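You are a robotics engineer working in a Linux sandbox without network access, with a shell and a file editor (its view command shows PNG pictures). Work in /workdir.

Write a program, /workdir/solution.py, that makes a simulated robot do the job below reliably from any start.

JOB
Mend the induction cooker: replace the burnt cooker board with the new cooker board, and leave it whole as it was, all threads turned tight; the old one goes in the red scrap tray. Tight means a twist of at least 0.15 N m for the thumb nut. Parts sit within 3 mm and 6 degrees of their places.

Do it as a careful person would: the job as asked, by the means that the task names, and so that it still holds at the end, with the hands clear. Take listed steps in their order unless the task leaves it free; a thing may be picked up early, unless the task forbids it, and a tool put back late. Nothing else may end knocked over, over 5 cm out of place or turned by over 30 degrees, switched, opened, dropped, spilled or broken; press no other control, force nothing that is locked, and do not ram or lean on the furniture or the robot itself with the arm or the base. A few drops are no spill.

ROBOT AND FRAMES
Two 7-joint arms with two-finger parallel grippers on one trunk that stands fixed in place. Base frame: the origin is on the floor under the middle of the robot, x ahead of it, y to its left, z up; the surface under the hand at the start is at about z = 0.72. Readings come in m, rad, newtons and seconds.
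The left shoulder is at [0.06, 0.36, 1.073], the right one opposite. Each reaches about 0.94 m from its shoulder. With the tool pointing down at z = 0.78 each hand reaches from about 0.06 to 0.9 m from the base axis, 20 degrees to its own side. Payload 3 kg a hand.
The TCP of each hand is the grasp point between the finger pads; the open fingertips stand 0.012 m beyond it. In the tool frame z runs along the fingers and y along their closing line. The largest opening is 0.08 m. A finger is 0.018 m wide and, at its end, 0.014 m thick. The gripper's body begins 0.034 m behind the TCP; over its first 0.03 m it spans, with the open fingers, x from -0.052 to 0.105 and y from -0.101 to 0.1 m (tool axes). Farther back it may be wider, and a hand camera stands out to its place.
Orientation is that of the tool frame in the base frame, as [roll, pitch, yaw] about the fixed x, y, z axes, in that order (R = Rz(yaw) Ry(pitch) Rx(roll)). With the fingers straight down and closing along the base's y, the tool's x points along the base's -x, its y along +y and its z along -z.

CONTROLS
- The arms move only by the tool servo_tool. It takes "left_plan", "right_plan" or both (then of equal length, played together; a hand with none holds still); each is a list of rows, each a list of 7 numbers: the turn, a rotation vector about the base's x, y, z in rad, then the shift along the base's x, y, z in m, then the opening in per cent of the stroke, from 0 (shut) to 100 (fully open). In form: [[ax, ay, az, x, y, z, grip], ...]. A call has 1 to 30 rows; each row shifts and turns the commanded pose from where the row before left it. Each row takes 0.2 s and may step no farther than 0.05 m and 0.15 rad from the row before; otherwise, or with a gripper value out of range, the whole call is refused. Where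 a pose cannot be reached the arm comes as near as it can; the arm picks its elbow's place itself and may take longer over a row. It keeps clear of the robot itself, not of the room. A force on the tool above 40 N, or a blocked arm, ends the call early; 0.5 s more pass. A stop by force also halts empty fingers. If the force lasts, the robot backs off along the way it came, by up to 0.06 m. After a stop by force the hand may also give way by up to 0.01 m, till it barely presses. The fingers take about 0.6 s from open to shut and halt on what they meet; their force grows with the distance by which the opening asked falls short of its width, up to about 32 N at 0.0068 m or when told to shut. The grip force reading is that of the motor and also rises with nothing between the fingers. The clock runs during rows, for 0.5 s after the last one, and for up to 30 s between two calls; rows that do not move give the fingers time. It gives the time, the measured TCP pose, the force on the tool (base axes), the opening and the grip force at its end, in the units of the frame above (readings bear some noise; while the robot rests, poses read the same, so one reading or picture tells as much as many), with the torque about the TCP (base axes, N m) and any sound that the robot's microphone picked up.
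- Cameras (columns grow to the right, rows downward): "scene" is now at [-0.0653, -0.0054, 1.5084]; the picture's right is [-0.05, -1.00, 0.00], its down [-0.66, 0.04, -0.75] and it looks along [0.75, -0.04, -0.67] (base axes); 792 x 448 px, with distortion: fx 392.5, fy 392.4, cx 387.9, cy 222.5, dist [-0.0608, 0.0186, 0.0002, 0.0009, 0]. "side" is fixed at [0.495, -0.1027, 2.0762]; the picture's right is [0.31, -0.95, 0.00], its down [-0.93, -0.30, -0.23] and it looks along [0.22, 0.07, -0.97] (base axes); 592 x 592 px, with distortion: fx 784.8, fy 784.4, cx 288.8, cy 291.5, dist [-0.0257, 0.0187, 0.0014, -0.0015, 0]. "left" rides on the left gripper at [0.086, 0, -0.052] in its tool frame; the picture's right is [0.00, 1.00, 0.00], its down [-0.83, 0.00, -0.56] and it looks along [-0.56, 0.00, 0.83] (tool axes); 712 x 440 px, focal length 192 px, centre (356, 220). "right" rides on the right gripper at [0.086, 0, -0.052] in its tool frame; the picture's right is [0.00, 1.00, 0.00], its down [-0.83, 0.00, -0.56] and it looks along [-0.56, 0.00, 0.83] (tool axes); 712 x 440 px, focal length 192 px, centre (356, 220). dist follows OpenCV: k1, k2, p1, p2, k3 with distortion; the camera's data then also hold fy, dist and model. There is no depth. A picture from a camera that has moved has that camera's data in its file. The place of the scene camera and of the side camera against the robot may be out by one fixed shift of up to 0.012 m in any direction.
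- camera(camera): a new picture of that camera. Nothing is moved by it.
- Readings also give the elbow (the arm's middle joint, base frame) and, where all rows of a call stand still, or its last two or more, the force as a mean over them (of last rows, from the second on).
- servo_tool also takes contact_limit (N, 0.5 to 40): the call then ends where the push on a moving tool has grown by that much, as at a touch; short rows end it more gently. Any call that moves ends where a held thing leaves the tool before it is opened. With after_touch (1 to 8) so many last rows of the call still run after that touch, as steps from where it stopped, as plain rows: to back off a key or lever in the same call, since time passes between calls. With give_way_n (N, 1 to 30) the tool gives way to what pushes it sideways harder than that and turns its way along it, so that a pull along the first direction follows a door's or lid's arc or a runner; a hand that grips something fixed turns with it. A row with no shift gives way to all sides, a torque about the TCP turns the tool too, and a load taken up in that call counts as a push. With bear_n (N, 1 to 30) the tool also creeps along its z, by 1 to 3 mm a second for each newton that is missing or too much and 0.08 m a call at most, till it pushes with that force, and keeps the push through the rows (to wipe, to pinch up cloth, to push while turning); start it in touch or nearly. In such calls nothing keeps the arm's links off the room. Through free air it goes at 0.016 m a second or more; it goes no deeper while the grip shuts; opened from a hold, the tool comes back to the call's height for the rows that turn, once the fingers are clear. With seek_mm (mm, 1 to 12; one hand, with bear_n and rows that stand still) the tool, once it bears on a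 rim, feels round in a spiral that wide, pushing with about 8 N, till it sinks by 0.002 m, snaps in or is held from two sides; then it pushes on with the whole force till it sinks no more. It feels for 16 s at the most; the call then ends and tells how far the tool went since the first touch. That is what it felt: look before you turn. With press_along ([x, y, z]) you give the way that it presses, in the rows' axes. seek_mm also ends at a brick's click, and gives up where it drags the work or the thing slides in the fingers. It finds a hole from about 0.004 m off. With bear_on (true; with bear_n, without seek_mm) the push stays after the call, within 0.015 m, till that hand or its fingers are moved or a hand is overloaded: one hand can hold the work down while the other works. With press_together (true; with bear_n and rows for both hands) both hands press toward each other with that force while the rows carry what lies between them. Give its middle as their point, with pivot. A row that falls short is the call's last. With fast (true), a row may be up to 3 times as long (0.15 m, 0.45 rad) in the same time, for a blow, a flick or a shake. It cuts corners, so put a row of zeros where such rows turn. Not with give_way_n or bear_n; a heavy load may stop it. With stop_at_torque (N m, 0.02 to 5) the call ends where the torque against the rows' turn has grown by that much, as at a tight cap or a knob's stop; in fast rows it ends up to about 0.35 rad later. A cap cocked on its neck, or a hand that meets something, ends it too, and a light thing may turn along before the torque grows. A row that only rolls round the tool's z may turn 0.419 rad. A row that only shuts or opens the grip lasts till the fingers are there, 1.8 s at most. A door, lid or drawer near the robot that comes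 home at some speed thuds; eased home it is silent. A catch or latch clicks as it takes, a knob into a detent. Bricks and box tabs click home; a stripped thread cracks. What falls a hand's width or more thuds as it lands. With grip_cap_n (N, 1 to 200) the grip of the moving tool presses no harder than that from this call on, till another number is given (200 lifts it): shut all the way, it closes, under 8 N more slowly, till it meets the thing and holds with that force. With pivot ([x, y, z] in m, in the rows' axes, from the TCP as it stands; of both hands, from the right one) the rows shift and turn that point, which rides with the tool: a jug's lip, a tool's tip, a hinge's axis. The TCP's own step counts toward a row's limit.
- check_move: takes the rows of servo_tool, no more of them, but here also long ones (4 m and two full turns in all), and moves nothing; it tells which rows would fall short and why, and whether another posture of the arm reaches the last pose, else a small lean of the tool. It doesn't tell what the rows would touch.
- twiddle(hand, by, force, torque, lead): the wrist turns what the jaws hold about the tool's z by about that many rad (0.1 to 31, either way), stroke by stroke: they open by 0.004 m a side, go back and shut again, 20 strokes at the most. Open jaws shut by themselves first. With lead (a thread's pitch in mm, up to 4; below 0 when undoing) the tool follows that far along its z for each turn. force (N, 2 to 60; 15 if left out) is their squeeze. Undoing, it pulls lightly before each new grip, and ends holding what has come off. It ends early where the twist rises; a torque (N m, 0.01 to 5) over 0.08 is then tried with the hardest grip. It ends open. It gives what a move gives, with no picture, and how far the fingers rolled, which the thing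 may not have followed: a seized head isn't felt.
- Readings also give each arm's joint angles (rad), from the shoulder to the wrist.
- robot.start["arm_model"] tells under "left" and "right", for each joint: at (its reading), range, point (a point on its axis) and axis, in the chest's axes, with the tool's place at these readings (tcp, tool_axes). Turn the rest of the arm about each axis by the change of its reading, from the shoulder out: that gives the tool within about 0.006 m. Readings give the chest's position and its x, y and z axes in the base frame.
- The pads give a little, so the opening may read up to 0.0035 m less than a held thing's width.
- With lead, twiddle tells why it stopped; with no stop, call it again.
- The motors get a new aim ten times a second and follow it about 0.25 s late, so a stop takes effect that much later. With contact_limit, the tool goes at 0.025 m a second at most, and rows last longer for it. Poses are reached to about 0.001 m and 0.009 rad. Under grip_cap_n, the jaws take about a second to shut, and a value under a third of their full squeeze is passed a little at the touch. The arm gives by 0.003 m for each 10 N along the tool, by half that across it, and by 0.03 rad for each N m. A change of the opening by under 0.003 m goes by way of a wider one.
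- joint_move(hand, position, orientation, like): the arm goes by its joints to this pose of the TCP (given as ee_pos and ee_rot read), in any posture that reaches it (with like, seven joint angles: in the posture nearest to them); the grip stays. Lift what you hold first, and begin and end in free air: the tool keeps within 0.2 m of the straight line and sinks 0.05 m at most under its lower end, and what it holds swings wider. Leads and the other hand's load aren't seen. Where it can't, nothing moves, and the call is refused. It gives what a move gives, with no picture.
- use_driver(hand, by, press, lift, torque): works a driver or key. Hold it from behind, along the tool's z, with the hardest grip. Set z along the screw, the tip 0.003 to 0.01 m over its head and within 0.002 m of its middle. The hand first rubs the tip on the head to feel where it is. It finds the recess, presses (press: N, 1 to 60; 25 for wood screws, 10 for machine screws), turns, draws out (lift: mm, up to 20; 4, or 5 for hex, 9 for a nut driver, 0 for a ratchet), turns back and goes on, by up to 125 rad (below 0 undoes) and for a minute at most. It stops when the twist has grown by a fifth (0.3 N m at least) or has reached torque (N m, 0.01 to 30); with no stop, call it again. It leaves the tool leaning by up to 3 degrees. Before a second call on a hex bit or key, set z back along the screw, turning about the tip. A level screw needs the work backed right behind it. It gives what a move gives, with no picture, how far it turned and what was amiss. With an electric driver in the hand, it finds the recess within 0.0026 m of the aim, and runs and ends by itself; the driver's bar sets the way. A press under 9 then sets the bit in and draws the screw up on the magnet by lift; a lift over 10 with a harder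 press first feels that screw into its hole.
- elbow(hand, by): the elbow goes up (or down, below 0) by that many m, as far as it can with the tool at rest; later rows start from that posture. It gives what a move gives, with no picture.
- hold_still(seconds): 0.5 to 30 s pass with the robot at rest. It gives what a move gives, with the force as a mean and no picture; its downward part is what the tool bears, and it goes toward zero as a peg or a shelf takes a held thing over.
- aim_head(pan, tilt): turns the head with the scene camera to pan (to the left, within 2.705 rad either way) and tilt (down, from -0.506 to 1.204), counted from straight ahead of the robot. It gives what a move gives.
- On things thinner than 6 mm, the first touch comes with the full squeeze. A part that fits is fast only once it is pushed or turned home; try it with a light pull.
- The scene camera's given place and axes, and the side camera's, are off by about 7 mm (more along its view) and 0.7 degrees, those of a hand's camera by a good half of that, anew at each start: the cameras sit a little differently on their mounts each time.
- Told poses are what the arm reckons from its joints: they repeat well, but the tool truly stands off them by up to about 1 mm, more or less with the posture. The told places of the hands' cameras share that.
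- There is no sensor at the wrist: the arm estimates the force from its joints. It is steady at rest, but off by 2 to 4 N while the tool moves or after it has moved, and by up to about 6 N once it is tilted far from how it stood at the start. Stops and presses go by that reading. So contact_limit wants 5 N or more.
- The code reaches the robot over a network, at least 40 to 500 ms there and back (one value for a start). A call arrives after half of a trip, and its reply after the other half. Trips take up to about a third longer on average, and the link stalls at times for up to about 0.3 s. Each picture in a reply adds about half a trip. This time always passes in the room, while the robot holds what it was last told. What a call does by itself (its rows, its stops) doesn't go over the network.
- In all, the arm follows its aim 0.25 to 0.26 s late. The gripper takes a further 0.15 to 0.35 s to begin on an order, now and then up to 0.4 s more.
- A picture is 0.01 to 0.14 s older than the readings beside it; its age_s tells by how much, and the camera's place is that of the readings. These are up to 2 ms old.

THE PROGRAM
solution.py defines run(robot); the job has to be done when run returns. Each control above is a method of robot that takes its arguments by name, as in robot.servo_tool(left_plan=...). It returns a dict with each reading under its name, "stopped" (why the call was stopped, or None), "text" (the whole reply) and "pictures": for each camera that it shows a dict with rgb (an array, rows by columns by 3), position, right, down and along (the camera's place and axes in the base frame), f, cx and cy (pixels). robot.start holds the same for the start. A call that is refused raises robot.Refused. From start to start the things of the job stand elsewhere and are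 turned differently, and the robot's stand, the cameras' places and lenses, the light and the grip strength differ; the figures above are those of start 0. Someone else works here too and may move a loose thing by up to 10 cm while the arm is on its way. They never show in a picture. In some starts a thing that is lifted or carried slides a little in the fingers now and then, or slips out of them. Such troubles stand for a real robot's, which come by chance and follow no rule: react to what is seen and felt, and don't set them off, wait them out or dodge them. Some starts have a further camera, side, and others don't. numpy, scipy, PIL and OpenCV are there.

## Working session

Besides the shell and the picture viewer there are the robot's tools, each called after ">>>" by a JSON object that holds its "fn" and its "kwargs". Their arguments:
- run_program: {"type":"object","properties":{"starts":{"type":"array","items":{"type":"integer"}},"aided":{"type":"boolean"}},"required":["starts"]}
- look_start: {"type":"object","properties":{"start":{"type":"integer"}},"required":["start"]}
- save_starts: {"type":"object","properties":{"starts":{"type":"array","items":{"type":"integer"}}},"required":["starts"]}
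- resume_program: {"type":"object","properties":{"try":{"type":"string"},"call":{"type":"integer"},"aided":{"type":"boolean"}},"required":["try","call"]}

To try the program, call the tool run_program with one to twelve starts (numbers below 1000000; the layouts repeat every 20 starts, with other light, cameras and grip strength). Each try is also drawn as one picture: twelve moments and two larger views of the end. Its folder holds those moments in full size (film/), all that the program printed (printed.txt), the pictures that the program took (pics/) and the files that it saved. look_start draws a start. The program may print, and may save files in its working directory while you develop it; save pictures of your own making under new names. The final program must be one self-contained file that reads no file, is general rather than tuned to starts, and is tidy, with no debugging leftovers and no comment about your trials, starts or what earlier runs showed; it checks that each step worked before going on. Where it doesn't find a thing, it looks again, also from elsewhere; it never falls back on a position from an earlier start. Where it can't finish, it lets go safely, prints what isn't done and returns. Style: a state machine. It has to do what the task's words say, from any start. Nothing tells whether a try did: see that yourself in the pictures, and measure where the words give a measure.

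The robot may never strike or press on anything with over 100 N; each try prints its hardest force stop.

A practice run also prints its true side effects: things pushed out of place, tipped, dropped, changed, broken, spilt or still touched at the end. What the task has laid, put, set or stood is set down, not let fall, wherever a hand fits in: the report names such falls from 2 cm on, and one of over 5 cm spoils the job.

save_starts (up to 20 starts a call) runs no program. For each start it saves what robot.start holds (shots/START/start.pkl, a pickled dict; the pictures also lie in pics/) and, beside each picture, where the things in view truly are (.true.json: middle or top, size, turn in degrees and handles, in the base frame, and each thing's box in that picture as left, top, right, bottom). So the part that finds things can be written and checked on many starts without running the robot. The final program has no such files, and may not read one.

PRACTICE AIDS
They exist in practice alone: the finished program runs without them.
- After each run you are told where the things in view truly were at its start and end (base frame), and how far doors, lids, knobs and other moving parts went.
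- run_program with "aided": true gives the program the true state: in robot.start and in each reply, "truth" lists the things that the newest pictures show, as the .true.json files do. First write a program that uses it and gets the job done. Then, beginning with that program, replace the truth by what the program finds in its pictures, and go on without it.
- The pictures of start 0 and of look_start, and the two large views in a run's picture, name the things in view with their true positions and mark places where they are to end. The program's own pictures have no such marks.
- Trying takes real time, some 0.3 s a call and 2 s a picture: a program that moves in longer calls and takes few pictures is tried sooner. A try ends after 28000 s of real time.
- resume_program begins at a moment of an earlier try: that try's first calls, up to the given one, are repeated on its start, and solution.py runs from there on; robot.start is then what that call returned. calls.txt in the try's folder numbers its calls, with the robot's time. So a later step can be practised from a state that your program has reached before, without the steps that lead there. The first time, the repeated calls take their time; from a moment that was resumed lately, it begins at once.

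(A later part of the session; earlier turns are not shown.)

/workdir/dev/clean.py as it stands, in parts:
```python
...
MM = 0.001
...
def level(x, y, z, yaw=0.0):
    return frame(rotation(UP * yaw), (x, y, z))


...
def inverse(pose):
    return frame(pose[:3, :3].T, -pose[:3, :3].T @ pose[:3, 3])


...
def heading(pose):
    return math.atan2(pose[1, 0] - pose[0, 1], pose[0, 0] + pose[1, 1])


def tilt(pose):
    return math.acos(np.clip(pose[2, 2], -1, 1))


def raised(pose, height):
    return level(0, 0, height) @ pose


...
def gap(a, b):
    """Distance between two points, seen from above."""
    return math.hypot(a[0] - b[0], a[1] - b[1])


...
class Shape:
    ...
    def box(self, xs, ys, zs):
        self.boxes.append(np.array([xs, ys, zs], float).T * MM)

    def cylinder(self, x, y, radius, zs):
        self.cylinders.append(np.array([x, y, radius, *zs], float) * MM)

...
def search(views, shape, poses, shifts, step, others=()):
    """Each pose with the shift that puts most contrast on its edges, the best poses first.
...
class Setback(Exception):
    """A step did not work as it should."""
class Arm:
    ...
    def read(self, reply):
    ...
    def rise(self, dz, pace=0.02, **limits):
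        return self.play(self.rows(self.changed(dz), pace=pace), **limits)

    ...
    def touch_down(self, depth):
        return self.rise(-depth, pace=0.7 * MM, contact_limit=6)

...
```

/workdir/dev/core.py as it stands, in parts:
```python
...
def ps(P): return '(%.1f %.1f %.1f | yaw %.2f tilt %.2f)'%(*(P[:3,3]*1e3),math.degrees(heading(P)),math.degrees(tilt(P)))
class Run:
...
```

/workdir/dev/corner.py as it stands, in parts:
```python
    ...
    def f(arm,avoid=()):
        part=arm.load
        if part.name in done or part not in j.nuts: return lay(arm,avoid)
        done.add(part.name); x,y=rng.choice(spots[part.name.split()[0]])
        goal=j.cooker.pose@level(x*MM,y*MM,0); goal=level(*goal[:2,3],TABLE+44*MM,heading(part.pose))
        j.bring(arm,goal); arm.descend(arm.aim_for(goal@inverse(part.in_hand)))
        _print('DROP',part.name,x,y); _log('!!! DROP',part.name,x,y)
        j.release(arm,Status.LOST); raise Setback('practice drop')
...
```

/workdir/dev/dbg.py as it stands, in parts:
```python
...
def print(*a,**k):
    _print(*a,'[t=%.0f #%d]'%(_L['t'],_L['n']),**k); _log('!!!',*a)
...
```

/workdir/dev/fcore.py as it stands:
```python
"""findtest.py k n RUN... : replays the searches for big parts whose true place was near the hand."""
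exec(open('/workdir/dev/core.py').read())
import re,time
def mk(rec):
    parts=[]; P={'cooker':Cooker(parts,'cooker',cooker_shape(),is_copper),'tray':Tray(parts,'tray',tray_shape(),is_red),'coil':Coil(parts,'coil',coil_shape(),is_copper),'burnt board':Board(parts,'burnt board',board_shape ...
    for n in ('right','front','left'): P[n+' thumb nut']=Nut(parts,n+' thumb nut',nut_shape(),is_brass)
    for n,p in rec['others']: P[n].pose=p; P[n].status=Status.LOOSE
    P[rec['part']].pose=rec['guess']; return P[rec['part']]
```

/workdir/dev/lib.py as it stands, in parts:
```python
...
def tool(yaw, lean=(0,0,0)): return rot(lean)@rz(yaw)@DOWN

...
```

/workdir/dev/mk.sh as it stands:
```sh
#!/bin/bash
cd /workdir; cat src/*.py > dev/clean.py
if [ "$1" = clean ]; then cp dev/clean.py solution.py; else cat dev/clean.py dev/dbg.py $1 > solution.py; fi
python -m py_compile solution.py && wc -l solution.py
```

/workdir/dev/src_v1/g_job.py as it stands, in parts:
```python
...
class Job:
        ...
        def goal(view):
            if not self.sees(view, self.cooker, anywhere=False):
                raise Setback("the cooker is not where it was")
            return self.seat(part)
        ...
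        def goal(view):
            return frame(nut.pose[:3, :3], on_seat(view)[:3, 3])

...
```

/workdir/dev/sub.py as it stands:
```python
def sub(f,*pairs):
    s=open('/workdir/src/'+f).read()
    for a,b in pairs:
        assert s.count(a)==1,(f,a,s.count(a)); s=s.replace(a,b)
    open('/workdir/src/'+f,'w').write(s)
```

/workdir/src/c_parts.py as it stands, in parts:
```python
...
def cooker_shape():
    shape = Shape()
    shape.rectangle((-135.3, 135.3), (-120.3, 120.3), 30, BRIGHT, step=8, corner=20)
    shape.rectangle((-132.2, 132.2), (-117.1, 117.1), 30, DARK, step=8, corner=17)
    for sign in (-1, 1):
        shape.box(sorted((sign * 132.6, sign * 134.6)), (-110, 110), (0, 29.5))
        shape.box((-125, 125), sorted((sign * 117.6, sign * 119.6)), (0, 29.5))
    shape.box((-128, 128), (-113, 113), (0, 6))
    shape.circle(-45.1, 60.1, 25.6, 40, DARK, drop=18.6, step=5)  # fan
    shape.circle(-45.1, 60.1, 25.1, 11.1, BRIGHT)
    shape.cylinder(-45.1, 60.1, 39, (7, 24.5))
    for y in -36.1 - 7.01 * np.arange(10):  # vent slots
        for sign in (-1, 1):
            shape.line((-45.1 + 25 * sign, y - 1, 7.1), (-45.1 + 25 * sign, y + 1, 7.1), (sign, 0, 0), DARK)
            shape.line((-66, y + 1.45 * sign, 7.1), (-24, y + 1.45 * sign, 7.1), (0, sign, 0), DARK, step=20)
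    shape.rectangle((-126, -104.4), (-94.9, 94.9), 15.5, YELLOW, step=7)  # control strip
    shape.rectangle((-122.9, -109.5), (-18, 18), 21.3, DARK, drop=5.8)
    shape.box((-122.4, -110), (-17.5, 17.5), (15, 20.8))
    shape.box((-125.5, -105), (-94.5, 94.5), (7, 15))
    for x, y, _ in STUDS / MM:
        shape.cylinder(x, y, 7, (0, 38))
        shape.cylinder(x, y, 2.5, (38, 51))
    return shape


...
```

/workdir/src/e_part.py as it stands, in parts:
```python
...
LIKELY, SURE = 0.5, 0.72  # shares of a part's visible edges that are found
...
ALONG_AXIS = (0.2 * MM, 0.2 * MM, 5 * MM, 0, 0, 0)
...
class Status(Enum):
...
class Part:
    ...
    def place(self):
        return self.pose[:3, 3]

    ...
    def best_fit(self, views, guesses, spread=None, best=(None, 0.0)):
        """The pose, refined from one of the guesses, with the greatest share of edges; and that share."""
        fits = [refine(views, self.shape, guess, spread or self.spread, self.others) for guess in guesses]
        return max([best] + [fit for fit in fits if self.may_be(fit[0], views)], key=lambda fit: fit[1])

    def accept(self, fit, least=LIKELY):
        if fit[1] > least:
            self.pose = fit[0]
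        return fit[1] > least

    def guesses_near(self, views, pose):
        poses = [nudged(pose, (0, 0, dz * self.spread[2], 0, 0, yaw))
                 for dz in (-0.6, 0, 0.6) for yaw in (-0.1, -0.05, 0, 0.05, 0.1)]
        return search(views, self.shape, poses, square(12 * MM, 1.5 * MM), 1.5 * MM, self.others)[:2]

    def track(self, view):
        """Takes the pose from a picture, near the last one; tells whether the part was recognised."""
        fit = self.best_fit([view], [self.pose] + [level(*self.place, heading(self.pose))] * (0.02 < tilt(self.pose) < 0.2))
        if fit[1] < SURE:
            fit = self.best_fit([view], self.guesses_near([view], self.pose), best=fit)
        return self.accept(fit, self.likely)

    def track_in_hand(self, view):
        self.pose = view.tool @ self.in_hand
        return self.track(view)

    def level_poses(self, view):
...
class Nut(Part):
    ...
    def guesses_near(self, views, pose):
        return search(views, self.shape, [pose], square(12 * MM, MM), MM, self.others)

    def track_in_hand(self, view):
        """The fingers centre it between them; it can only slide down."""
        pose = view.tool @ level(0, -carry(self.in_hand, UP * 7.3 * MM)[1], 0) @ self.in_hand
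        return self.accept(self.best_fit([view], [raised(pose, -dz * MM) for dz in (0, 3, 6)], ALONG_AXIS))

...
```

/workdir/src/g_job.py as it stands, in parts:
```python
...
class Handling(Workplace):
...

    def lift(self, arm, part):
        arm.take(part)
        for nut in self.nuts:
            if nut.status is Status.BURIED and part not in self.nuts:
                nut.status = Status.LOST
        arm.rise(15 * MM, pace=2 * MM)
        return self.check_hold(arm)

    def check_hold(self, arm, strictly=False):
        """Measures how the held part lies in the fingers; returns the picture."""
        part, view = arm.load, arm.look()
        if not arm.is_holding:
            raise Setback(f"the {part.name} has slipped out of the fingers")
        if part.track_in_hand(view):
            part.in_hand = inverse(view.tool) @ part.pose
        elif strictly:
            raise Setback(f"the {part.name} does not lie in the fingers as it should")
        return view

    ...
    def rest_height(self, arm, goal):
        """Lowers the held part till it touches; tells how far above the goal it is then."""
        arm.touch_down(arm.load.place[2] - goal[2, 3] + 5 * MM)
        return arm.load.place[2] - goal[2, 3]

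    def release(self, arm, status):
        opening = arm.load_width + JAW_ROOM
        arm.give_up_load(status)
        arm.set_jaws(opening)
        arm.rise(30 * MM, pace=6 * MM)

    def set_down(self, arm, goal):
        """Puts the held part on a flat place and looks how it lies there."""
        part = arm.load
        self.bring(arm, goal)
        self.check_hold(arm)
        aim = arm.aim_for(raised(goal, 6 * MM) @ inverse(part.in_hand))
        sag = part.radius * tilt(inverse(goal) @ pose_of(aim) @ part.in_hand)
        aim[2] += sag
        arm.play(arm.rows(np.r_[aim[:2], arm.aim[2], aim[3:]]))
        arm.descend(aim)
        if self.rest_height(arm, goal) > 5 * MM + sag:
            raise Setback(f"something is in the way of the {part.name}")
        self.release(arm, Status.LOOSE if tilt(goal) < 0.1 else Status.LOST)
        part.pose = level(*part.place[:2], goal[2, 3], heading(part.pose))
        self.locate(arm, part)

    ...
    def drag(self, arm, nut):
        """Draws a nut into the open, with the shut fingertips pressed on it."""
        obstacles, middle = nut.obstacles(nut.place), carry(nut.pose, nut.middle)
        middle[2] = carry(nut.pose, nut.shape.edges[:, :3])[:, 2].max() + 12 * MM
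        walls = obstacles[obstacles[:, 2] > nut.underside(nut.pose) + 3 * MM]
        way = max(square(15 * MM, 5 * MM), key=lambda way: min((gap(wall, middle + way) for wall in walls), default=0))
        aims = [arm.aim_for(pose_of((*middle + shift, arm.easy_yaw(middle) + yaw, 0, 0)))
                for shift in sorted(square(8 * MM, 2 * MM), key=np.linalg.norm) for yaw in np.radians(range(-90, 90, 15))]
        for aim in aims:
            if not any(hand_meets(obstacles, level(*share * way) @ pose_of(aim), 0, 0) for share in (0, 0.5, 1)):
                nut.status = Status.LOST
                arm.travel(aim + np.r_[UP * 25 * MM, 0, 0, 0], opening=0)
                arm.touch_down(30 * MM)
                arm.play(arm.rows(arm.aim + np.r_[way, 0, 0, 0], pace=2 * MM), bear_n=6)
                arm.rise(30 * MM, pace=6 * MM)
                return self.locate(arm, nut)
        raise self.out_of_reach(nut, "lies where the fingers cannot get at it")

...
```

```bash
cd /workdir && cat > /tmp/e3.py <<'EOF'
exec(open('/workdir/dev/sub.py').read())
sub('c_parts.py',
('''    shape.box((-128, 128), (-113, 113), (0, 6))
''','''    for x, y in ((132, 107), (128, 113), (122, 117)):  # rounded corners
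        for signs in ((1, 1), (1, -1), (-1, 1), (-1, -1)):
            shape.cylinder(x * signs[0], y * signs[1], 1, (0, 29.5))
    shape.box((-128, 128), (-113, 113), (0, 6))
'''))
sub('e_part.py',
('''    def track_in_hand(self, view):
        self.pose = view.tool @ self.in_hand
        return self.track(view)
''','''    def fit_in_hand(self, view):
        """It may have slid down in the fingers."""
        pose = view.tool @ self.in_hand
        fit = self.best_fit([view], [pose] + [level(*pose[:3, 3], heading(pose))] * (0.02 < tilt(pose) < 0.2))
        for drop in (0, 12 * MM):
            if fit[1] < SURE:
                fit = self.best_fit([view], self.guesses_near([view], raised(pose, -drop)), best=fit)
        return fit
'''),
('''    def track_in_hand(self, view):
        """The fingers centre it between them; it can only slide down."""''','''    def fit_in_hand(self, view):
        """The fingers centre it between them; it can only slide down."""'''),
('''        return self.accept(self.best_fit([view], [raised(pose, -dz * MM) for dz in (0, 3, 6)], ALONG_AXIS))''',
 '''        return self.best_fit([view], [raised(pose, -drop * MM) for drop in (0, 3, 6)], ALONG_AXIS)'''),
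)
sub('g_job.py',
('''        if part.track_in_hand(view):
''','''        if part.accept(part.fit_in_hand(view), LIKELY if strictly else LIKELY - 0.08):
'''),
('''        arm.rise(15 * MM, pace=2 * MM)
        return self.check_hold(arm)
''','''        depth = part.in_hand[2, 3]
        arm.rise(15 * MM, pace=2 * MM)
        view = self.check_hold(arm)
        if part.in_hand[2, 3] > depth + 9 * MM:
            arm.touch_down(8 * MM)
            self.release(arm, Status.LOST)
            raise Setback(f"the {part.name} has slid to the fingertips")
        return view
'''),
('''    def lift(self, arm, part):
''','''    def lift(self, arm, part):
        """Lifts the gripped part a little and returns a picture of it. A nut may come to light beneath it."""
'''),
('''        if self.rest_height(arm, goal) > 5 * MM + sag:
            raise Setback''','''        if self.rest_height(arm, goal) > 5 * MM + sag:
            self.check_hold(arm)
        if part.place[2] > goal[2, 3] + 5 * MM + sag:
            raise Setback'''),
('''pace=2 * MM), bear_n=6)
                arm.rise''','''pace=2 * MM), bear_n=6)
                arm.aim = arm.measured
                arm.rise'''),
)
EOF
python /tmp/e3.py && cat > dev/handtest.py <<'EOF'
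exec(open('/workdir/dev/fcore.py').read())
import re
for name in sys.argv[1:]:
    R=Run(name); log=open(R.d+'/dbg.txt').read()
    for r in R.recs:
        if r['part'] in('burnt board','new board','coil') and (0.038<r['w']<0.041 or 0.023<r['w']<0.027) and len(r['ns'])==1 and r['guess'] is not None:
            v=R.view(r['n']); v.pose=v.told@r['mount']
            if gap(r['guess'][:3,3],v.tool[:3,3])>0.01: continue
            p=mk(r); p.in_hand=inverse(v.tool)@r['guess']; t=time.time(); f=p.fit_in_hand(v)
            m=re.search(r'#%d +see %s .*(true.*)'%(r['n'],r['part']),log)
            if abs(f[1]-r['share'])>0.02 or f[1]<0.55 or np.linalg.norm(f[0][:3,3]-r['pose'][:3,3])>0.002: print(name,r['n'],r['part'],'old %.2f'%r['share'],ps(r['pose']),'new %.2f'%f[1],ps(f[0]),m and m[1],'%.1fs'%(time.time()-t))
EOF
OMP_NUM_THREADS=1 timeout 550 python dev/handtest.py 023_start69 023_start61 023_start60 023_start63 022_start41 022_start43 022_start58 022_start76 022_start66 021_start58 021_start44 021_start53
```

```text
023_start69 437 burnt board old 0.35 (748.8 9.7 739.1 | yaw -0.39 tilt 2.00) new 0.62 (743.4 7.2 732.2 | yaw -0.75 tilt 0.00) true(744 7 732 y-1 t0) 0.1s
023_start69 439 burnt board old 0.48 (792.5 283.8 777.0 | yaw 156.24 tilt 1.70) new 0.47 (792.5 283.8 777.0 | yaw 156.23 tilt 1.54) true(795 286 758 y157 t10) 0.1s
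023_start69 441 burnt board old 0.45 (793.5 287.7 777.2 | yaw 156.31 tilt 2.09) new 0.46 (793.4 287.7 777.2 | yaw 156.29 tilt 2.10) true(796 290 758 y157 t10) 0.1s
023_start61 370 burnt board old 0.47 (746.2 11.9 746.5 | yaw 0.09 tilt 0.37) new 0.48 (746.2 12.2 746.6 | yaw -0.16 tilt 0.00) true(746 11 745 y0 t0) 0.1s
023_start60 349 burnt board old 0.44 (744.4 7.0 746.4 | yaw -0.42 tilt 0.80) new 0.45 (744.4 7.0 746.4 | yaw -0.40 tilt 0.57) true(743 6 745 y-1 t0) 0.1s
023_start63 361 burnt board old 0.49 (746.2 11.2 746.4 | yaw 0.37 tilt 0.00) new 0.49 (746.2 11.2 746.4 | yaw 0.38 tilt 0.00) true(746 10 745 y0 t0) 0.1s
022_start41 237 burnt board old 0.54 (746.4 8.7 747.0 | yaw -0.47 tilt 0.57) new 0.54 (746.4 8.7 747.0 | yaw -0.47 tilt 0.00) true(746 9 745 y0 t0) 0.1s
022_start43 239 burnt board old 0.52 (744.7 7.9 746.2 | yaw -0.94 tilt 0.58) new 0.52 (744.7 7.9 746.2 | yaw -0.94 tilt 0.00) true(745 7 745 y-1 t0) 0.1s
022_start43 255 burnt board old 0.47 (771.8 264.7 749.6 | yaw 4.60 tilt 9.06) new 0.48 (771.8 264.6 749.6 | yaw 4.57 tilt 9.11) true(772 266 738 y5 t9) 0.1s
022_start58 274 burnt board old 0.47 (744.7 8.1 745.8 | yaw -0.15 tilt 0.79) new 0.48 (744.7 8.1 745.8 | yaw -0.15 tilt 0.50) true(744 8 746 y-1 t0) 0.1s
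022_start76 241 burnt board old 0.53 (744.8 8.6 747.2 | yaw -0.67 tilt 0.60) new 0.53 (745.0 7.4 747.5 | yaw 0.50 tilt 1.89) true(744 7 745 y-1 t0) 0.1s
022_start76 259 burnt board old 0.44 (766.5 285.4 749.2 | yaw 6.20 tilt 8.34) new 0.42 (766.5 285.4 749.3 | yaw 6.28 tilt 8.34) true(768 286 739 y4 t8) 0.1s
022_start76 261 burnt board old 0.52 (771.5 323.3 784.9 | yaw 6.03 tilt 2.32) new 0.52 (771.5 323.3 784.9 | yaw 6.04 tilt 2.25) true(774 323 777 y5 t5) 0.1s
022_start76 263 burnt board old 0.52 (776.9 324.0 783.1 | yaw 4.53 tilt 0.00) new 0.49 (776.9 323.9 783.1 | yaw 4.55 tilt 0.00) true(780 323 775 y4 t6) 0.1s
022_start66 256 burnt board old 0.55 (745.6 7.3 745.6 | yaw -0.16 tilt 0.76) new 0.55 (745.6 7.3 745.7 | yaw -0.17 tilt 0.40) true(745 7 745 y-1 t0) 0.1s
021_start58 248 burnt board old 0.54 (743.8 8.3 744.6 | yaw 0.23 tilt 0.81) new 0.52 (743.8 8.3 744.8 | yaw 0.32 tilt 0.57) true(744 8 745 y0 t0) 0.1s
021_start58 269 burnt board old 0.51 (747.4 11.1 753.7 | yaw 0.61 tilt 8.03) new 0.44 (747.5 11.1 753.8 | yaw 0.83 tilt 7.93) true(749 12 745 y0 t7) 0.2s
021_start58 271 burnt board old 0.64 (763.7 312.5 784.2 | yaw 3.67 tilt 0.81) new 0.52 (759.6 311.1 781.5 | yaw 4.27 tilt 3.15) true(763 311 782 y4 t1) 0.1s
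021_start58 279 burnt board old 0.47 (596.0 226.1 782.1 | yaw 14.77 tilt 0.00) new 0.53 (596.1 226.1 782.1 | yaw 14.82 tilt 0.00) true(595 226 778 y15 t2) 0.1s
021_start58 297 burnt board old 0.61 (595.9 226.6 735.9 | yaw 14.84 tilt 0.00) new 0.58 (595.9 226.6 735.9 | yaw 14.77 tilt 0.00) true(596 226 735 y15 t0) 0.1s
021_start58 314 burnt board old 0.63 (596.8 229.6 735.9 | yaw 17.03 tilt 0.00) new 0.60 (596.8 229.6 735.9 | yaw 16.98 tilt 0.00) true(597 229 735 y17 t0) 0.2s
021_start58 318 burnt board old 0.68 (755.4 310.4 784.6 | yaw 4.30 tilt 0.00) new 0.63 (755.3 310.3 784.9 | yaw 4.28 tilt 0.00) true(755 309 783 y4 t0) 0.1s
021_start58 352 burnt board old 0.57 (594.7 223.8 781.8 | yaw 14.63 tilt 0.00) new 0.55 (594.6 223.9 781.8 | yaw 14.62 tilt 0.00) true(594 223 781 y15 t0) 0.1s
021_start58 370 burnt board old 0.62 (594.7 224.6 736.1 | yaw 15.18 tilt 0.00) new 0.60 (594.7 224.6 736.1 | yaw 15.16 tilt 0.00) true(594 224 735 y15 t0) 0.1s
021_start58 372 burnt board old 0.58 (762.4 313.3 776.9 | yaw 4.16 tilt 1.27) new 0.56 (762.8 314.0 777.5 | yaw 4.32 tilt 0.63) true(762 312 774 y4 t2) 0.1s
021_start58 374 burnt board old 0.69 (763.1 312.0 783.2 | yaw 3.66 tilt 0.69) new 0.67 (763.1 312.0 783.2 | yaw 3.60 tilt 0.00) true(762 311 781 y4 t1) 0.1s
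021_start44 313 burnt board old 0.64 (802.7 276.7 783.5 | yaw -11.08 tilt 0.25) new 0.68 (802.7 276.6 783.5 | yaw -11.07 tilt 0.00) true(803 276 781 y-11 t1) 0.1s
021_start44 315 burnt board old 0.64 (802.8 276.4 783.9 | yaw -11.21 tilt 0.00) new 0.67 (802.8 276.3 784.0 | yaw -11.19 tilt 0.00) true(803 275 782 y-11 t0) 0.1s
021_start53 272 burnt board old 0.65 (775.1 263.3 783.6 | yaw -7.45 tilt 0.00) new 0.70 (775.1 263.1 784.2 | yaw -7.06 tilt 0.00) true(775 262 782 y-7 t0) 0.1s
021_start53 352 new board old 0.79 (743.5 10.7 744.8 | yaw 0.75 tilt 0.00) new 0.77 (743.5 10.7 744.8 | yaw 0.74 tilt 0.00) true(744 10 744 y1 t0) 0.0s
```

```bash
cd /workdir && dev/mk.sh
```

```text
1726 solution.py
```

>>> {"fn": "run_program", "kwargs": {"starts": [100,101,102,103,104,105,106,107,108,109,110,111]}}

```text
start 100: the program ran to its end; ended at 1406 s after 706 calls; force stops 0; side effects: none; picture: runs/024_start100/film.png
truly, at the start (base frame, m): new cooker board middle [0.811, -0.274, 0.744], turned -146.0 degrees; heating coil middle [0.757, 0.01, 0.769], turned -90.0 degrees; thumb nut middle [0.808, -0.069, 0.772], turned -90.0 degrees; thumb nut middle [0.808, 0.089, 0.772], turned -90.0 degrees; thumb nut middle [0.663, 0.01, 0.772], turned -90.0 degrees; burnt cooker board middle [0.815, 0.01, 0.744], turned -90.0 degrees; scrap top [0.836, 0.288, 0.724], turned -92.0 degrees; red scrap tray middle [0.836, 0.288, 0.731], turned -92.0 degrees; opened induction cooker middle [0.745, 0.01, 0.745], turned -90.0 degrees
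truly, at the end (base frame, m): new cooker board middle [0.812, 0.008, 0.744], turned -89.0 degrees; heating coil middle [0.755, 0.007, 0.769], turned -89.0 degrees; thumb nut middle [0.806, -0.071, 0.772], turned -114.0 degrees; thumb nut middle [0.804, 0.087, 0.772], turned 140.0 degrees; thumb nut middle [0.66, 0.006, 0.772], turned 4.0 degrees; burnt cooker board middle [0.836, 0.286, 0.738], turned -93.0 degrees; scrap top [0.836, 0.288, 0.724], turned -92.0 degrees; red scrap tray middle [0.836, 0.288, 0.731], turned -92.0 degrees; spare board pad middle [0.838, -0.24, 0.725], turned -125.0 degrees
While trying to unscrew the right thumb nut: stopped in row 14 (right hand): the held thing left the tool [t=214 #100]
While trying to unscrew the left thumb nut: stopped in row 8 (left hand): the held thing left the tool [t=453 #206]
While trying to put the coil in its seat: stopped in row 11 (left hand): the held thing left the tool [t=620 #296]
The cooker is mended. [t=1406 #706]

start 101: the program ran to its end; ended at 1048 s after 603 calls; force stops 0; side effects: none; picture: runs/024_start101/film.png
truly, at the start (base frame, m): new cooker board middle [0.671, -0.246, 0.741], turned -165.0 degrees; heating coil middle [0.757, 0.01, 0.769], turned -90.0 degrees; thumb nut middle [0.808, -0.069, 0.772], turned -90.0 degrees; thumb nut middle [0.808, 0.089, 0.772], turned -90.0 degrees; thumb nut middle [0.663, 0.01, 0.772], turned -90.0 degrees; burnt cooker board middle [0.815, 0.01, 0.744], turned -90.0 degrees; scrap top [0.814, 0.326, 0.724], turned -59.0 degrees; opened induction cooker middle [0.745, 0.01, 0.745], turned -90.0 degrees; spare board pad middle [0.771, -0.232, 0.725], turned -88.0 degrees
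truly, at the end (base frame, m): new cooker board middle [0.806, 0.01, 0.744], turned -90.0 degrees; heating coil middle [0.749, 0.01, 0.769], turned -90.0 degrees; thumb nut middle [0.8, -0.069, 0.772], turned -1.0 degrees; thumb nut middle [0.8, 0.088, 0.772], turned 2.0 degrees; thumb nut middle [0.655, 0.01, 0.772], turned -126.0 degrees; burnt cooker board middle [0.812, 0.324, 0.738], turned -59.0 degrees; scrap top [0.814, 0.326, 0.724], turned -59.0 degrees; spare board pad middle [0.771, -0.232, 0.725], turned -88.0 degrees; red scrap tray middle [0.814, 0.326, 0.731], turned -59.0 degrees
The cooker is mended. [t=1048 #603]

start 102: the program ran to its end; ended at 1258 s after 688 calls; force stops 0; side effects: none; picture: runs/024_start102/film.png
truly, at the start (base frame, m): new cooker board middle [0.727, -0.207, 0.744], turned 62.0 degrees; heating coil middle [0.757, 0.01, 0.769], turned -90.0 degrees; thumb nut middle [0.808, -0.069, 0.772], turned -90.0 degrees; thumb nut middle [0.808, 0.089, 0.772], turned -90.0 degrees; thumb nut middle [0.663, 0.01, 0.772], turned -90.0 degrees; burnt cooker board middle [0.815, 0.01, 0.744], turned -90.0 degrees; scrap top [0.832, 0.306, 0.724], turned -113.0 degrees; spare board pad middle [0.783, -0.253, 0.725], turned -92.0 degrees; opened induction cooker middle [0.745, 0.01, 0.745], turned -90.0 degrees; red scrap tray middle [0.832, 0.306, 0.731], turned -113.0 degrees
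truly, at the end (base frame, m): new cooker board middle [0.806, 0.008, 0.744], turned -90.0 degrees; heating coil middle [0.749, 0.008, 0.769], turned -90.0 degrees; thumb nut middle [0.8, -0.071, 0.772], turned 2.0 degrees; thumb nut middle [0.801, 0.087, 0.772], turned 8.0 degrees; thumb nut middle [0.655, 0.009, 0.772], turned 3.0 degrees; burnt cooker board middle [0.833, 0.305, 0.738], turned 67.0 degrees; scrap top [0.832, 0.306, 0.724], turned -113.0 degrees; spare board pad middle [0.783, -0.253, 0.725], turned -92.0 degrees; red scrap tray middle [0.832, 0.306, 0.731], turned -113.0 degrees
While trying to put the coil in its seat: stopped in row 8 (left hand): the held thing left the tool [t=647 #330]
The cooker is mended. [t=1258 #688]

start 103: the program ran to its end; ended at 1099 s after 656 calls; force stops 0; side effects: none; picture: runs/024_start103/film.png
truly, at the start (base frame, m): new cooker board middle [0.741, -0.214, 0.744], turned 75.0 degrees; heating coil middle [0.757, 0.01, 0.769], turned -90.0 degrees; thumb nut middle [0.808, -0.069, 0.772], turned -90.0 degrees; thumb nut middle [0.808, 0.089, 0.772], turned -90.0 degrees; thumb nut middle [0.663, 0.01, 0.772], turned -90.0 degrees; burnt cooker board middle [0.815, 0.01, 0.744], turned -90.0 degrees; scrap top [0.779, 0.312, 0.724], turned -84.0 degrees; spare board pad middle [0.798, -0.228, 0.725], turned -72.0 degrees; red scrap tray middle [0.779, 0.312, 0.731], turned -84.0 degrees; opened induction cooker middle [0.745, 0.01, 0.745], turned -90.0 degrees
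truly, at the end (base frame, m): new cooker board middle [0.812, 0.007, 0.744], turned -89.0 degrees; heating coil middle [0.755, 0.007, 0.769], turned -90.0 degrees; thumb nut middle [0.807, -0.072, 0.772], turned -3.0 degrees; thumb nut middle [0.805, 0.086, 0.772], turned 4.0 degrees; thumb nut middle [0.661, 0.005, 0.772], turned 3.0 degrees; burnt cooker board middle [0.78, 0.31, 0.738], turned -83.0 degrees; scrap top [0.779, 0.312, 0.724], turned -84.0 degrees; red scrap tray middle [0.779, 0.312, 0.731], turned -84.0 degrees; spare board pad middle [0.798, -0.228, 0.725], turned -72.0 degrees
The cooker is mended. [t=1099 #656]

start 104: the program ran to its end; ended at 1085 s after 633 calls; force stops 0; side effects: none; picture: runs/024_start104/film.png
truly, at the start (base frame, m): new cooker board middle [0.816, -0.296, 0.744], turned 33.0 degrees; heating coil middle [0.757, 0.01, 0.769], turned -90.0 degrees; thumb nut middle [0.808, -0.069, 0.772], turned -90.0 degrees; thumb nut middle [0.808, 0.089, 0.772], turned -90.0 degrees; thumb nut middle [0.663, 0.01, 0.772], turned -90.0 degrees; burnt cooker board middle [0.815, 0.01, 0.744], turned -90.0 degrees; scrap top [0.803, 0.277, 0.724], turned -101.0 degrees; red scrap tray middle [0.803, 0.277, 0.731], turned -101.0 degrees; opened induction cooker middle [0.745, 0.01, 0.745], turned -90.0 degrees; spare board pad middle [0.789, -0.257, 0.725], turned -108.0 degrees
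truly, at the end (base frame, m): new cooker board middle [0.805, 0.008, 0.744], turned -91.0 degrees; heating coil middle [0.749, 0.009, 0.769], turned -91.0 degrees; thumb nut middle [0.798, -0.071, 0.772], turned -11.0 degrees; thumb nut middle [0.8, 0.087, 0.772], turned -9.0 degrees; thumb nut middle [0.654, 0.01, 0.772], turned 3.0 degrees; burnt cooker board middle [0.802, 0.277, 0.738], turned -101.0 degrees; scrap top [0.803, 0.277, 0.724], turned -101.0 degrees; spare board pad middle [0.789, -0.257, 0.725], turned -108.0 degrees; red scrap tray middle [0.803, 0.277, 0.731], turned -101.0 degrees
While trying to set the left thumb nut on its thread: stopped in row 8 (left hand): the held thing left the tool [t=602 #338]
The cooker is mended. [t=1085 #633]

start 105: the program ran to its end; ended at 1175 s after 655 calls; force stops 0; side effects: none; picture: runs/024_start105/film.png
truly, at the start (base frame, m): new cooker board middle [0.827, -0.288, 0.744], turned 67.0 degrees; heating coil middle [0.757, 0.01, 0.769], turned -90.0 degrees; thumb nut middle [0.808, -0.069, 0.772], turned -90.0 degrees; thumb nut middle [0.808, 0.089, 0.772], turned -90.0 degrees; thumb nut middle [0.663, 0.01, 0.772], turned -90.0 degrees; burnt cooker board middle [0.815, 0.01, 0.744], turned -90.0 degrees; scrap top [0.822, 0.246, 0.724], turned -89.0 degrees; red scrap tray middle [0.822, 0.246, 0.731], turned -89.0 degrees; opened induction cooker middle [0.745, 0.01, 0.745], turned -90.0 degrees
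truly, at the end (base frame, m): new cooker board middle [0.811, 0.009, 0.744], turned -89.0 degrees; heating coil middle [0.754, 0.008, 0.769], turned -89.0 degrees; thumb nut middle [0.805, -0.071, 0.772], turned -8.0 degrees; thumb nut middle [0.804, 0.087, 0.772], turned 8.0 degrees; thumb nut middle [0.659, 0.007, 0.772], turned 3.0 degrees; burnt cooker board middle [0.822, 0.246, 0.738], turned -89.0 degrees; scrap top [0.822, 0.246, 0.724], turned -89.0 degrees; red scrap tray middle [0.822, 0.246, 0.731], turned -89.0 degrees; spare board pad middle [0.862, -0.239, 0.725], turned -102.0 degrees
The cooker is mended. [t=1175 #655]

start 106: the program ran to its end; ended at 1233 s after 604 calls; force stops 0; side effects: none; picture: runs/024_start106/film.png
truly, at the start (base frame, m): new cooker board middle [0.704, -0.253, 0.741], turned -94.0 degrees; heating coil middle [0.757, 0.01, 0.769], turned -90.0 degrees; thumb nut middle [0.808, -0.069, 0.772], turned -90.0 degrees; thumb nut middle [0.808, 0.089, 0.772], turned -90.0 degrees; thumb nut middle [0.663, 0.01, 0.772], turned -90.0 degrees; burnt cooker board middle [0.815, 0.01, 0.744], turned -90.0 degrees; scrap top [0.811, 0.334, 0.724], turned -81.0 degrees; opened induction cooker middle [0.745, 0.01, 0.745], turned -90.0 degrees; spare board pad middle [0.798, -0.245, 0.725], turned -82.0 degrees; red scrap tray middle [0.811, 0.334, 0.731], turned -81.0 degrees
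truly, at the end (base frame, m): new cooker board middle [0.815, 0.009, 0.744], turned -90.0 degrees; heating coil middle [0.758, 0.008, 0.769], turned -90.0 degrees; thumb nut middle [0.809, -0.071, 0.772], turned -7.0 degrees; thumb nut middle [0.808, 0.087, 0.772], turned 0.0 degrees; thumb nut middle [0.664, 0.008, 0.772], turned 2.0 degrees; burnt cooker board middle [0.811, 0.332, 0.738], turned -81.0 degrees; scrap top [0.811, 0.334, 0.724], turned -81.0 degrees; red scrap tray middle [0.811, 0.334, 0.731], turned -81.0 degrees; spare board pad middle [0.798, -0.245, 0.725], turned -82.0 degrees
The cooker is mended. [t=1233 #604]

start 107: the program ran to its end; ended at 1125 s after 616 calls; force stops 0; side effects: none; picture: runs/024_start107/film.png
truly, at the start (base frame, m): new cooker board middle [0.798, -0.409, 0.743], turned 52.0 degrees; heating coil middle [0.757, -0.09, 0.769], turned -90.0 degrees; thumb nut middle [0.808, -0.169, 0.772], turned -90.0 degrees; thumb nut middle [0.808, -0.011, 0.772], turned -90.0 degrees; thumb nut middle [0.663, -0.09, 0.772], turned -90.0 degrees; burnt cooker board middle [0.815, -0.09, 0.744], turned -90.0 degrees; scrap top [0.764, 0.21, 0.724], turned -55.0 degrees; red scrap tray middle [0.764, 0.21, 0.731], turned -55.0 degrees; opened induction cooker middle [0.745, -0.09, 0.745], turned -90.0 degrees
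truly, at the end (base frame, m): new cooker board middle [0.811, -0.091, 0.744], turned -90.0 degrees; heating coil middle [0.754, -0.091, 0.769], turned -90.0 degrees; thumb nut middle [0.804, -0.17, 0.772], turned 1.0 degrees; thumb nut middle [0.805, -0.013, 0.772], turned 7.0 degrees; thumb nut middle [0.659, -0.091, 0.772], turned 8.0 degrees; burnt cooker board middle [0.764, 0.21, 0.738], turned -55.0 degrees; scrap top [0.764, 0.21, 0.724], turned -55.0 degrees; red scrap tray middle [0.764, 0.21, 0.731], turned -55.0 degrees; spare board pad middle [0.844, -0.335, 0.725], turned -110.0 degrees; opened induction cooker middle [0.741, -0.091, 0.745], turned -90.0 degrees
The cooker is mended. [t=1125 #616]

start 108: the program ran to its end; ended at 1097 s after 583 calls; force stops 0; side effects: none; picture: runs/024_start108/film.png
truly, at the start (base frame, m): new cooker board middle [0.662, -0.243, 0.741], turned -141.0 degrees; heating coil middle [0.757, 0.01, 0.769], turned -90.0 degrees; thumb nut middle [0.808, -0.069, 0.772], turned -90.0 degrees; thumb nut middle [0.808, 0.089, 0.772], turned -90.0 degrees; thumb nut middle [0.663, 0.01, 0.772], turned -90.0 degrees; burnt cooker board middle [0.815, 0.01, 0.744], turned -90.0 degrees; scrap top [0.779, 0.332, 0.724], turned -105.0 degrees; spare board pad middle [0.763, -0.232, 0.725], turned -105.0 degrees; opened induction cooker middle [0.745, 0.01, 0.745], turned -90.0 degrees; red scrap tray middle [0.779, 0.332, 0.731], turned -105.0 degrees
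truly, at the end (base frame, m): new cooker board middle [0.81, 0.007, 0.744], turned -90.0 degrees; heating coil middle [0.753, 0.007, 0.769], turned -90.0 degrees; thumb nut middle [0.802, -0.072, 0.772], turned -7.0 degrees; thumb nut middle [0.804, 0.086, 0.772], turned -11.0 degrees; thumb nut middle [0.658, 0.008, 0.772], turned -125.0 degrees; burnt cooker board middle [0.777, 0.33, 0.738], turned -105.0 degrees; scrap top [0.779, 0.332, 0.724], turned -105.0 degrees; red scrap tray middle [0.779, 0.332, 0.731], turned -105.0 degrees; spare board pad middle [0.763, -0.232, 0.725], turned -105.0 degrees
The cooker is mended. [t=1097 #583]

start 109: the program ran to its end; ended at 1191 s after 675 calls; force stops 0; side effects: none; picture: runs/024_start109/film.png
truly, at the start (base frame, m): new cooker board middle [0.798, -0.339, 0.744], turned -71.0 degrees; heating coil middle [0.757, 0.01, 0.769], turned -90.0 degrees; thumb nut middle [0.808, -0.069, 0.772], turned -90.0 degrees; thumb nut middle [0.808, 0.089, 0.772], turned -90.0 degrees; thumb nut middle [0.663, 0.01, 0.772], turned -90.0 degrees; burnt cooker board middle [0.815, 0.01, 0.744], turned -90.0 degrees; scrap top [0.794, 0.282, 0.724], turned -113.0 degrees; spare board pad middle [0.792, -0.256, 0.725], turned -113.0 degrees; red scrap tray middle [0.794, 0.282, 0.731], turned -113.0 degrees; opened induction cooker middle [0.745, 0.01, 0.745], turned -90.0 degrees
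truly, at the end (base frame, m): new cooker board middle [0.818, 0.008, 0.744], turned -89.0 degrees; heating coil middle [0.761, 0.007, 0.769], turned -89.0 degrees; thumb nut middle [0.812, -0.071, 0.772], turned -9.0 degrees; thumb nut middle [0.81, 0.086, 0.772], turned 29.0 degrees; thumb nut middle [0.666, 0.006, 0.772], turned 0.0 degrees; burnt cooker board middle [0.793, 0.281, 0.738], turned 67.0 degrees; scrap top [0.794, 0.282, 0.724], turned -113.0 degrees; red scrap tray middle [0.794, 0.282, 0.731], turned -113.0 degrees; spare board pad middle [0.792, -0.256, 0.725], turned -113.0 degrees
While trying to unscrew the left thumb nut: stopped in row 8 (left hand): the held thing left the tool [t=392 #204]
While trying to lift out the coil: stopped in row 10 (left hand): the held thing left the tool [t=463 #245]
The cooker is mended. [t=1191 #675]

start 110: the program ran to its end; ended at 1238 s after 600 calls; force stops 0; side effects: none; picture: runs/024_start110/film.png
truly, at the start (base frame, m): new cooker board middle [0.803, -0.297, 0.744], turned 90.0 degrees; heating coil middle [0.757, 0.01, 0.769], turned -90.0 degrees; thumb nut middle [0.808, -0.069, 0.772], turned -90.0 degrees; thumb nut middle [0.808, 0.089, 0.772], turned -90.0 degrees; thumb nut middle [0.663, 0.01, 0.772], turned -90.0 degrees; burnt cooker board middle [0.815, 0.01, 0.744], turned -90.0 degrees; scrap top [0.808, 0.285, 0.724], turned -57.0 degrees; spare board pad middle [0.785, -0.233, 0.725], turned -70.0 degrees; opened induction cooker middle [0.745, 0.01, 0.745], turned -90.0 degrees; red scrap tray middle [0.808, 0.285, 0.731], turned -57.0 degrees
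truly, at the end (base frame, m): new cooker board middle [0.812, 0.007, 0.744], turned -90.0 degrees; heating coil middle [0.755, 0.006, 0.769], turned -90.0 degrees; thumb nut middle [0.806, -0.073, 0.772], turned -135.0 degrees; thumb nut middle [0.806, 0.085, 0.772], turned 2.0 degrees; thumb nut middle [0.661, 0.006, 0.772], turned 0.0 degrees; burnt cooker board middle [0.807, 0.284, 0.738], turned -58.0 degrees; scrap top [0.808, 0.285, 0.724], turned -57.0 degrees; red scrap tray middle [0.808, 0.285, 0.731], turned -57.0 degrees; spare board pad middle [0.785, -0.233, 0.725], turned -70.0 degrees
The cooker is mended. [t=1238 #600]

start 111: the program ran to its end; ended at 1189 s after 652 calls; force stops 0; side effects: none; picture: runs/024_start111/film.png
truly, at the start (base frame, m): new cooker board middle [0.822, -0.251, 0.744], turned 142.0 degrees; heating coil middle [0.757, 0.01, 0.769], turned -90.0 degrees; thumb nut middle [0.808, -0.069, 0.772], turned -90.0 degrees; thumb nut middle [0.808, 0.089, 0.772], turned -90.0 degrees; thumb nut middle [0.663, 0.01, 0.772], turned -90.0 degrees; burnt cooker board middle [0.815, 0.01, 0.744], turned -90.0 degrees; scrap top [0.782, 0.306, 0.724], turned -113.0 degrees; opened induction cooker middle [0.745, 0.01, 0.745], turned -90.0 degrees; spare board pad middle [0.853, -0.243, 0.725], turned -83.0 degrees
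truly, at the end (base frame, m): new cooker board middle [0.816, 0.007, 0.744], turned -91.0 degrees; heating coil middle [0.759, 0.009, 0.769], turned -91.0 degrees; thumb nut middle [0.808, -0.071, 0.772], turned 0.0 degrees; thumb nut middle [0.811, 0.086, 0.772], turned -2.0 degrees; thumb nut middle [0.664, 0.01, 0.772], turned 0.0 degrees; burnt cooker board middle [0.777, 0.308, 0.738], turned 67.0 degrees; scrap top [0.782, 0.306, 0.724], turned -113.0 degrees; red scrap tray middle [0.782, 0.306, 0.731], turned -113.0 degrees; spare board pad middle [0.853, -0.243, 0.725], turned -83.0 degrees
While trying to put the new board in its seat: stopped in row 9 (right hand): the held thing left the tool [t=527 #266]
While trying to put the new board in its seat: stopped in row 12 (right hand): the held thing left the tool [t=552 #283]
The cooker is mended. [t=1189 #652]
```

View /workdir/runs/024_start100/film.png

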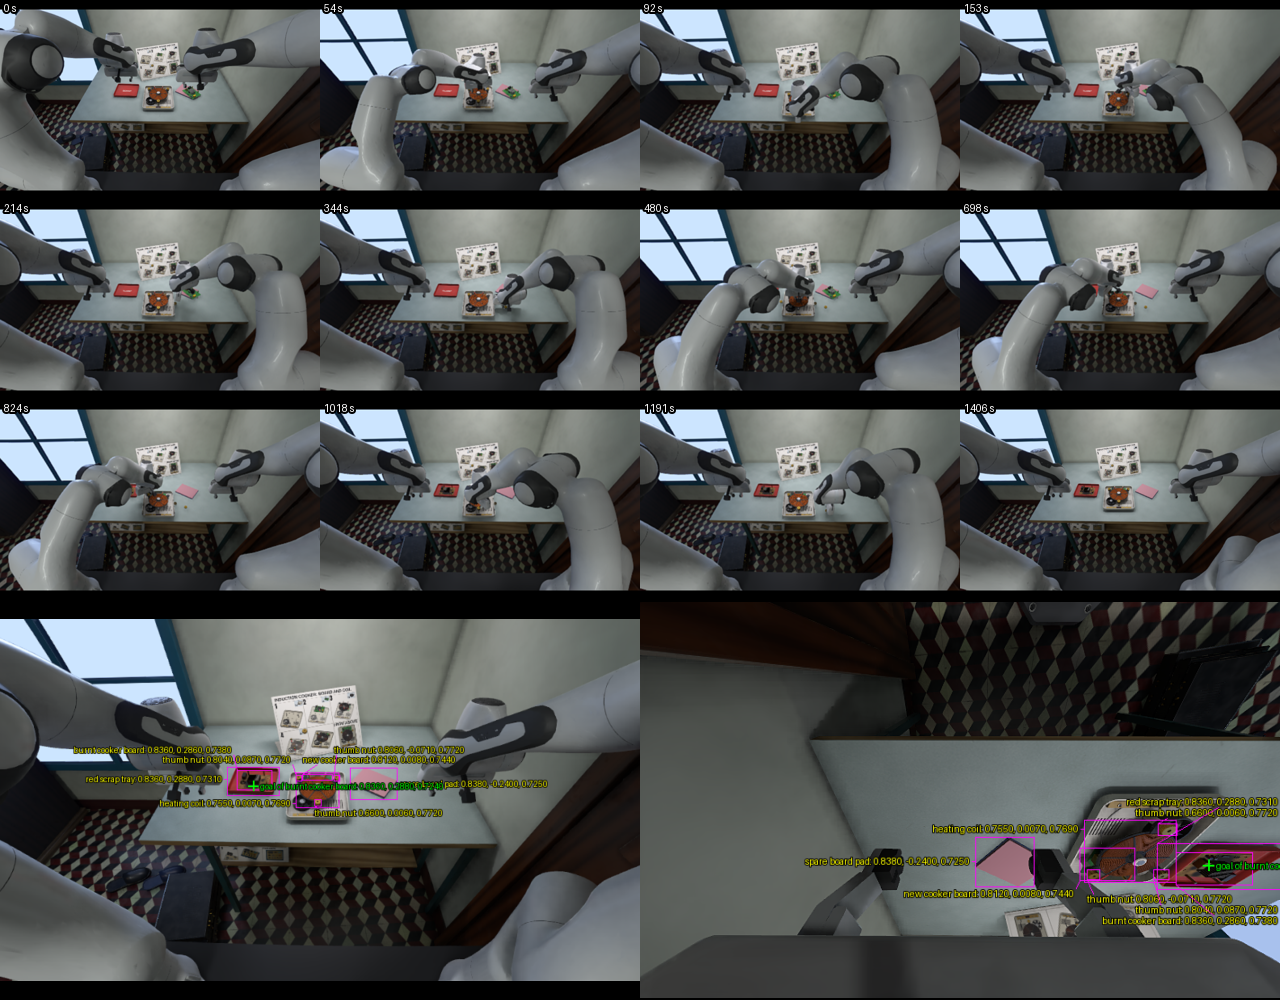

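```bash
cd /workdir; cat dev/twists.py; for s in runs/024_start*; do echo $s $(grep "< felt_twist" $s/dbg.txt | awk '{printf "%.2f ",$5}') "| comes_free" $(grep -c "< comes_free" $s/dbg.txt); done; cat runs/024_start100/printed.txt; ls runs/024_start100
```

```text
import re,sys,glob,numpy as np
np.set_printoptions(linewidth=220,precision=2,suppress=True)
for f in sorted(sum([glob.glob(f'/workdir/runs/{r}_start*/dbg.txt') for r in sys.argv[1:]],[])):
    cur=None; und=''
    for l in open(f):
        if '< centre_on' in l: und=l.split()[-1]
        if '> felt_twist' in l: cur=[]
        elif '< felt_twist' in l:
            a=np.array(cur); idle=a[:7].mean(); b=a[8:]-idle
            print(f.split('/')[-2][2:].replace('_start','/').ljust(5),und.rjust(7),l.split()[-1].rjust(7),'idle sd %.2f'%a[:7].std(),' '.join('%3d'%(x*100) for x in b),'| m5 %.2f last6 %.2f'%(np.convolve(b,np.ones(5)/5,'valid').max(),b[-6:].mean())); cur=None
        elif cur is not None and ' Tz ' in l: cur.append(float(re.search(r'Tz (\S+)',l)[1]))
runs/024_start100 0.31 0.33 0.03 0.37 | comes_free 14
runs/024_start101 0.27 0.30 0.04 0.38 | comes_free 15
runs/024_start102 0.08 0.32 0.47 0.13 0.45 | comes_free 14
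runs/024_start103 0.29 0.25 0.03 0.23 0.29 | comes_free 14
runs/024_start104 0.38 0.35 0.07 0.39 | comes_free 15
runs/024_start105 0.44 0.39 0.02 0.23 0.34 | comes_free 14
runs/024_start106 0.37 0.21 0.34 0.48 | comes_free 14
runs/024_start107 0.31 0.27 0.43 | comes_free 15
runs/024_start108 0.34 0.32 0.33 | comes_free 15
runs/024_start109 0.45 0.39 0.13 0.42 | comes_free 14
runs/024_start110 0.35 0.26 0.07 0.35 | comes_free 15
runs/024_start111 0.41 0.19 0.39 0.15 0.34 | comes_free 14
While trying to unscrew the right thumb nut: stopped in row 14 (right hand): the held thing left the tool [t=214 #100]
While trying to unscrew the left thumb nut: stopped in row 8 (left hand): the held thing left the tool [t=453 #206]
While trying to put the coil in its seat: stopped in row 11 (left hand): the held thing left the tool [t=620 #296]
The cooker is mended. [t=1406 #706]
calls.txt
dbg.txt
film
film.png
pics
printed.txt
solution.py
views.pkl
```

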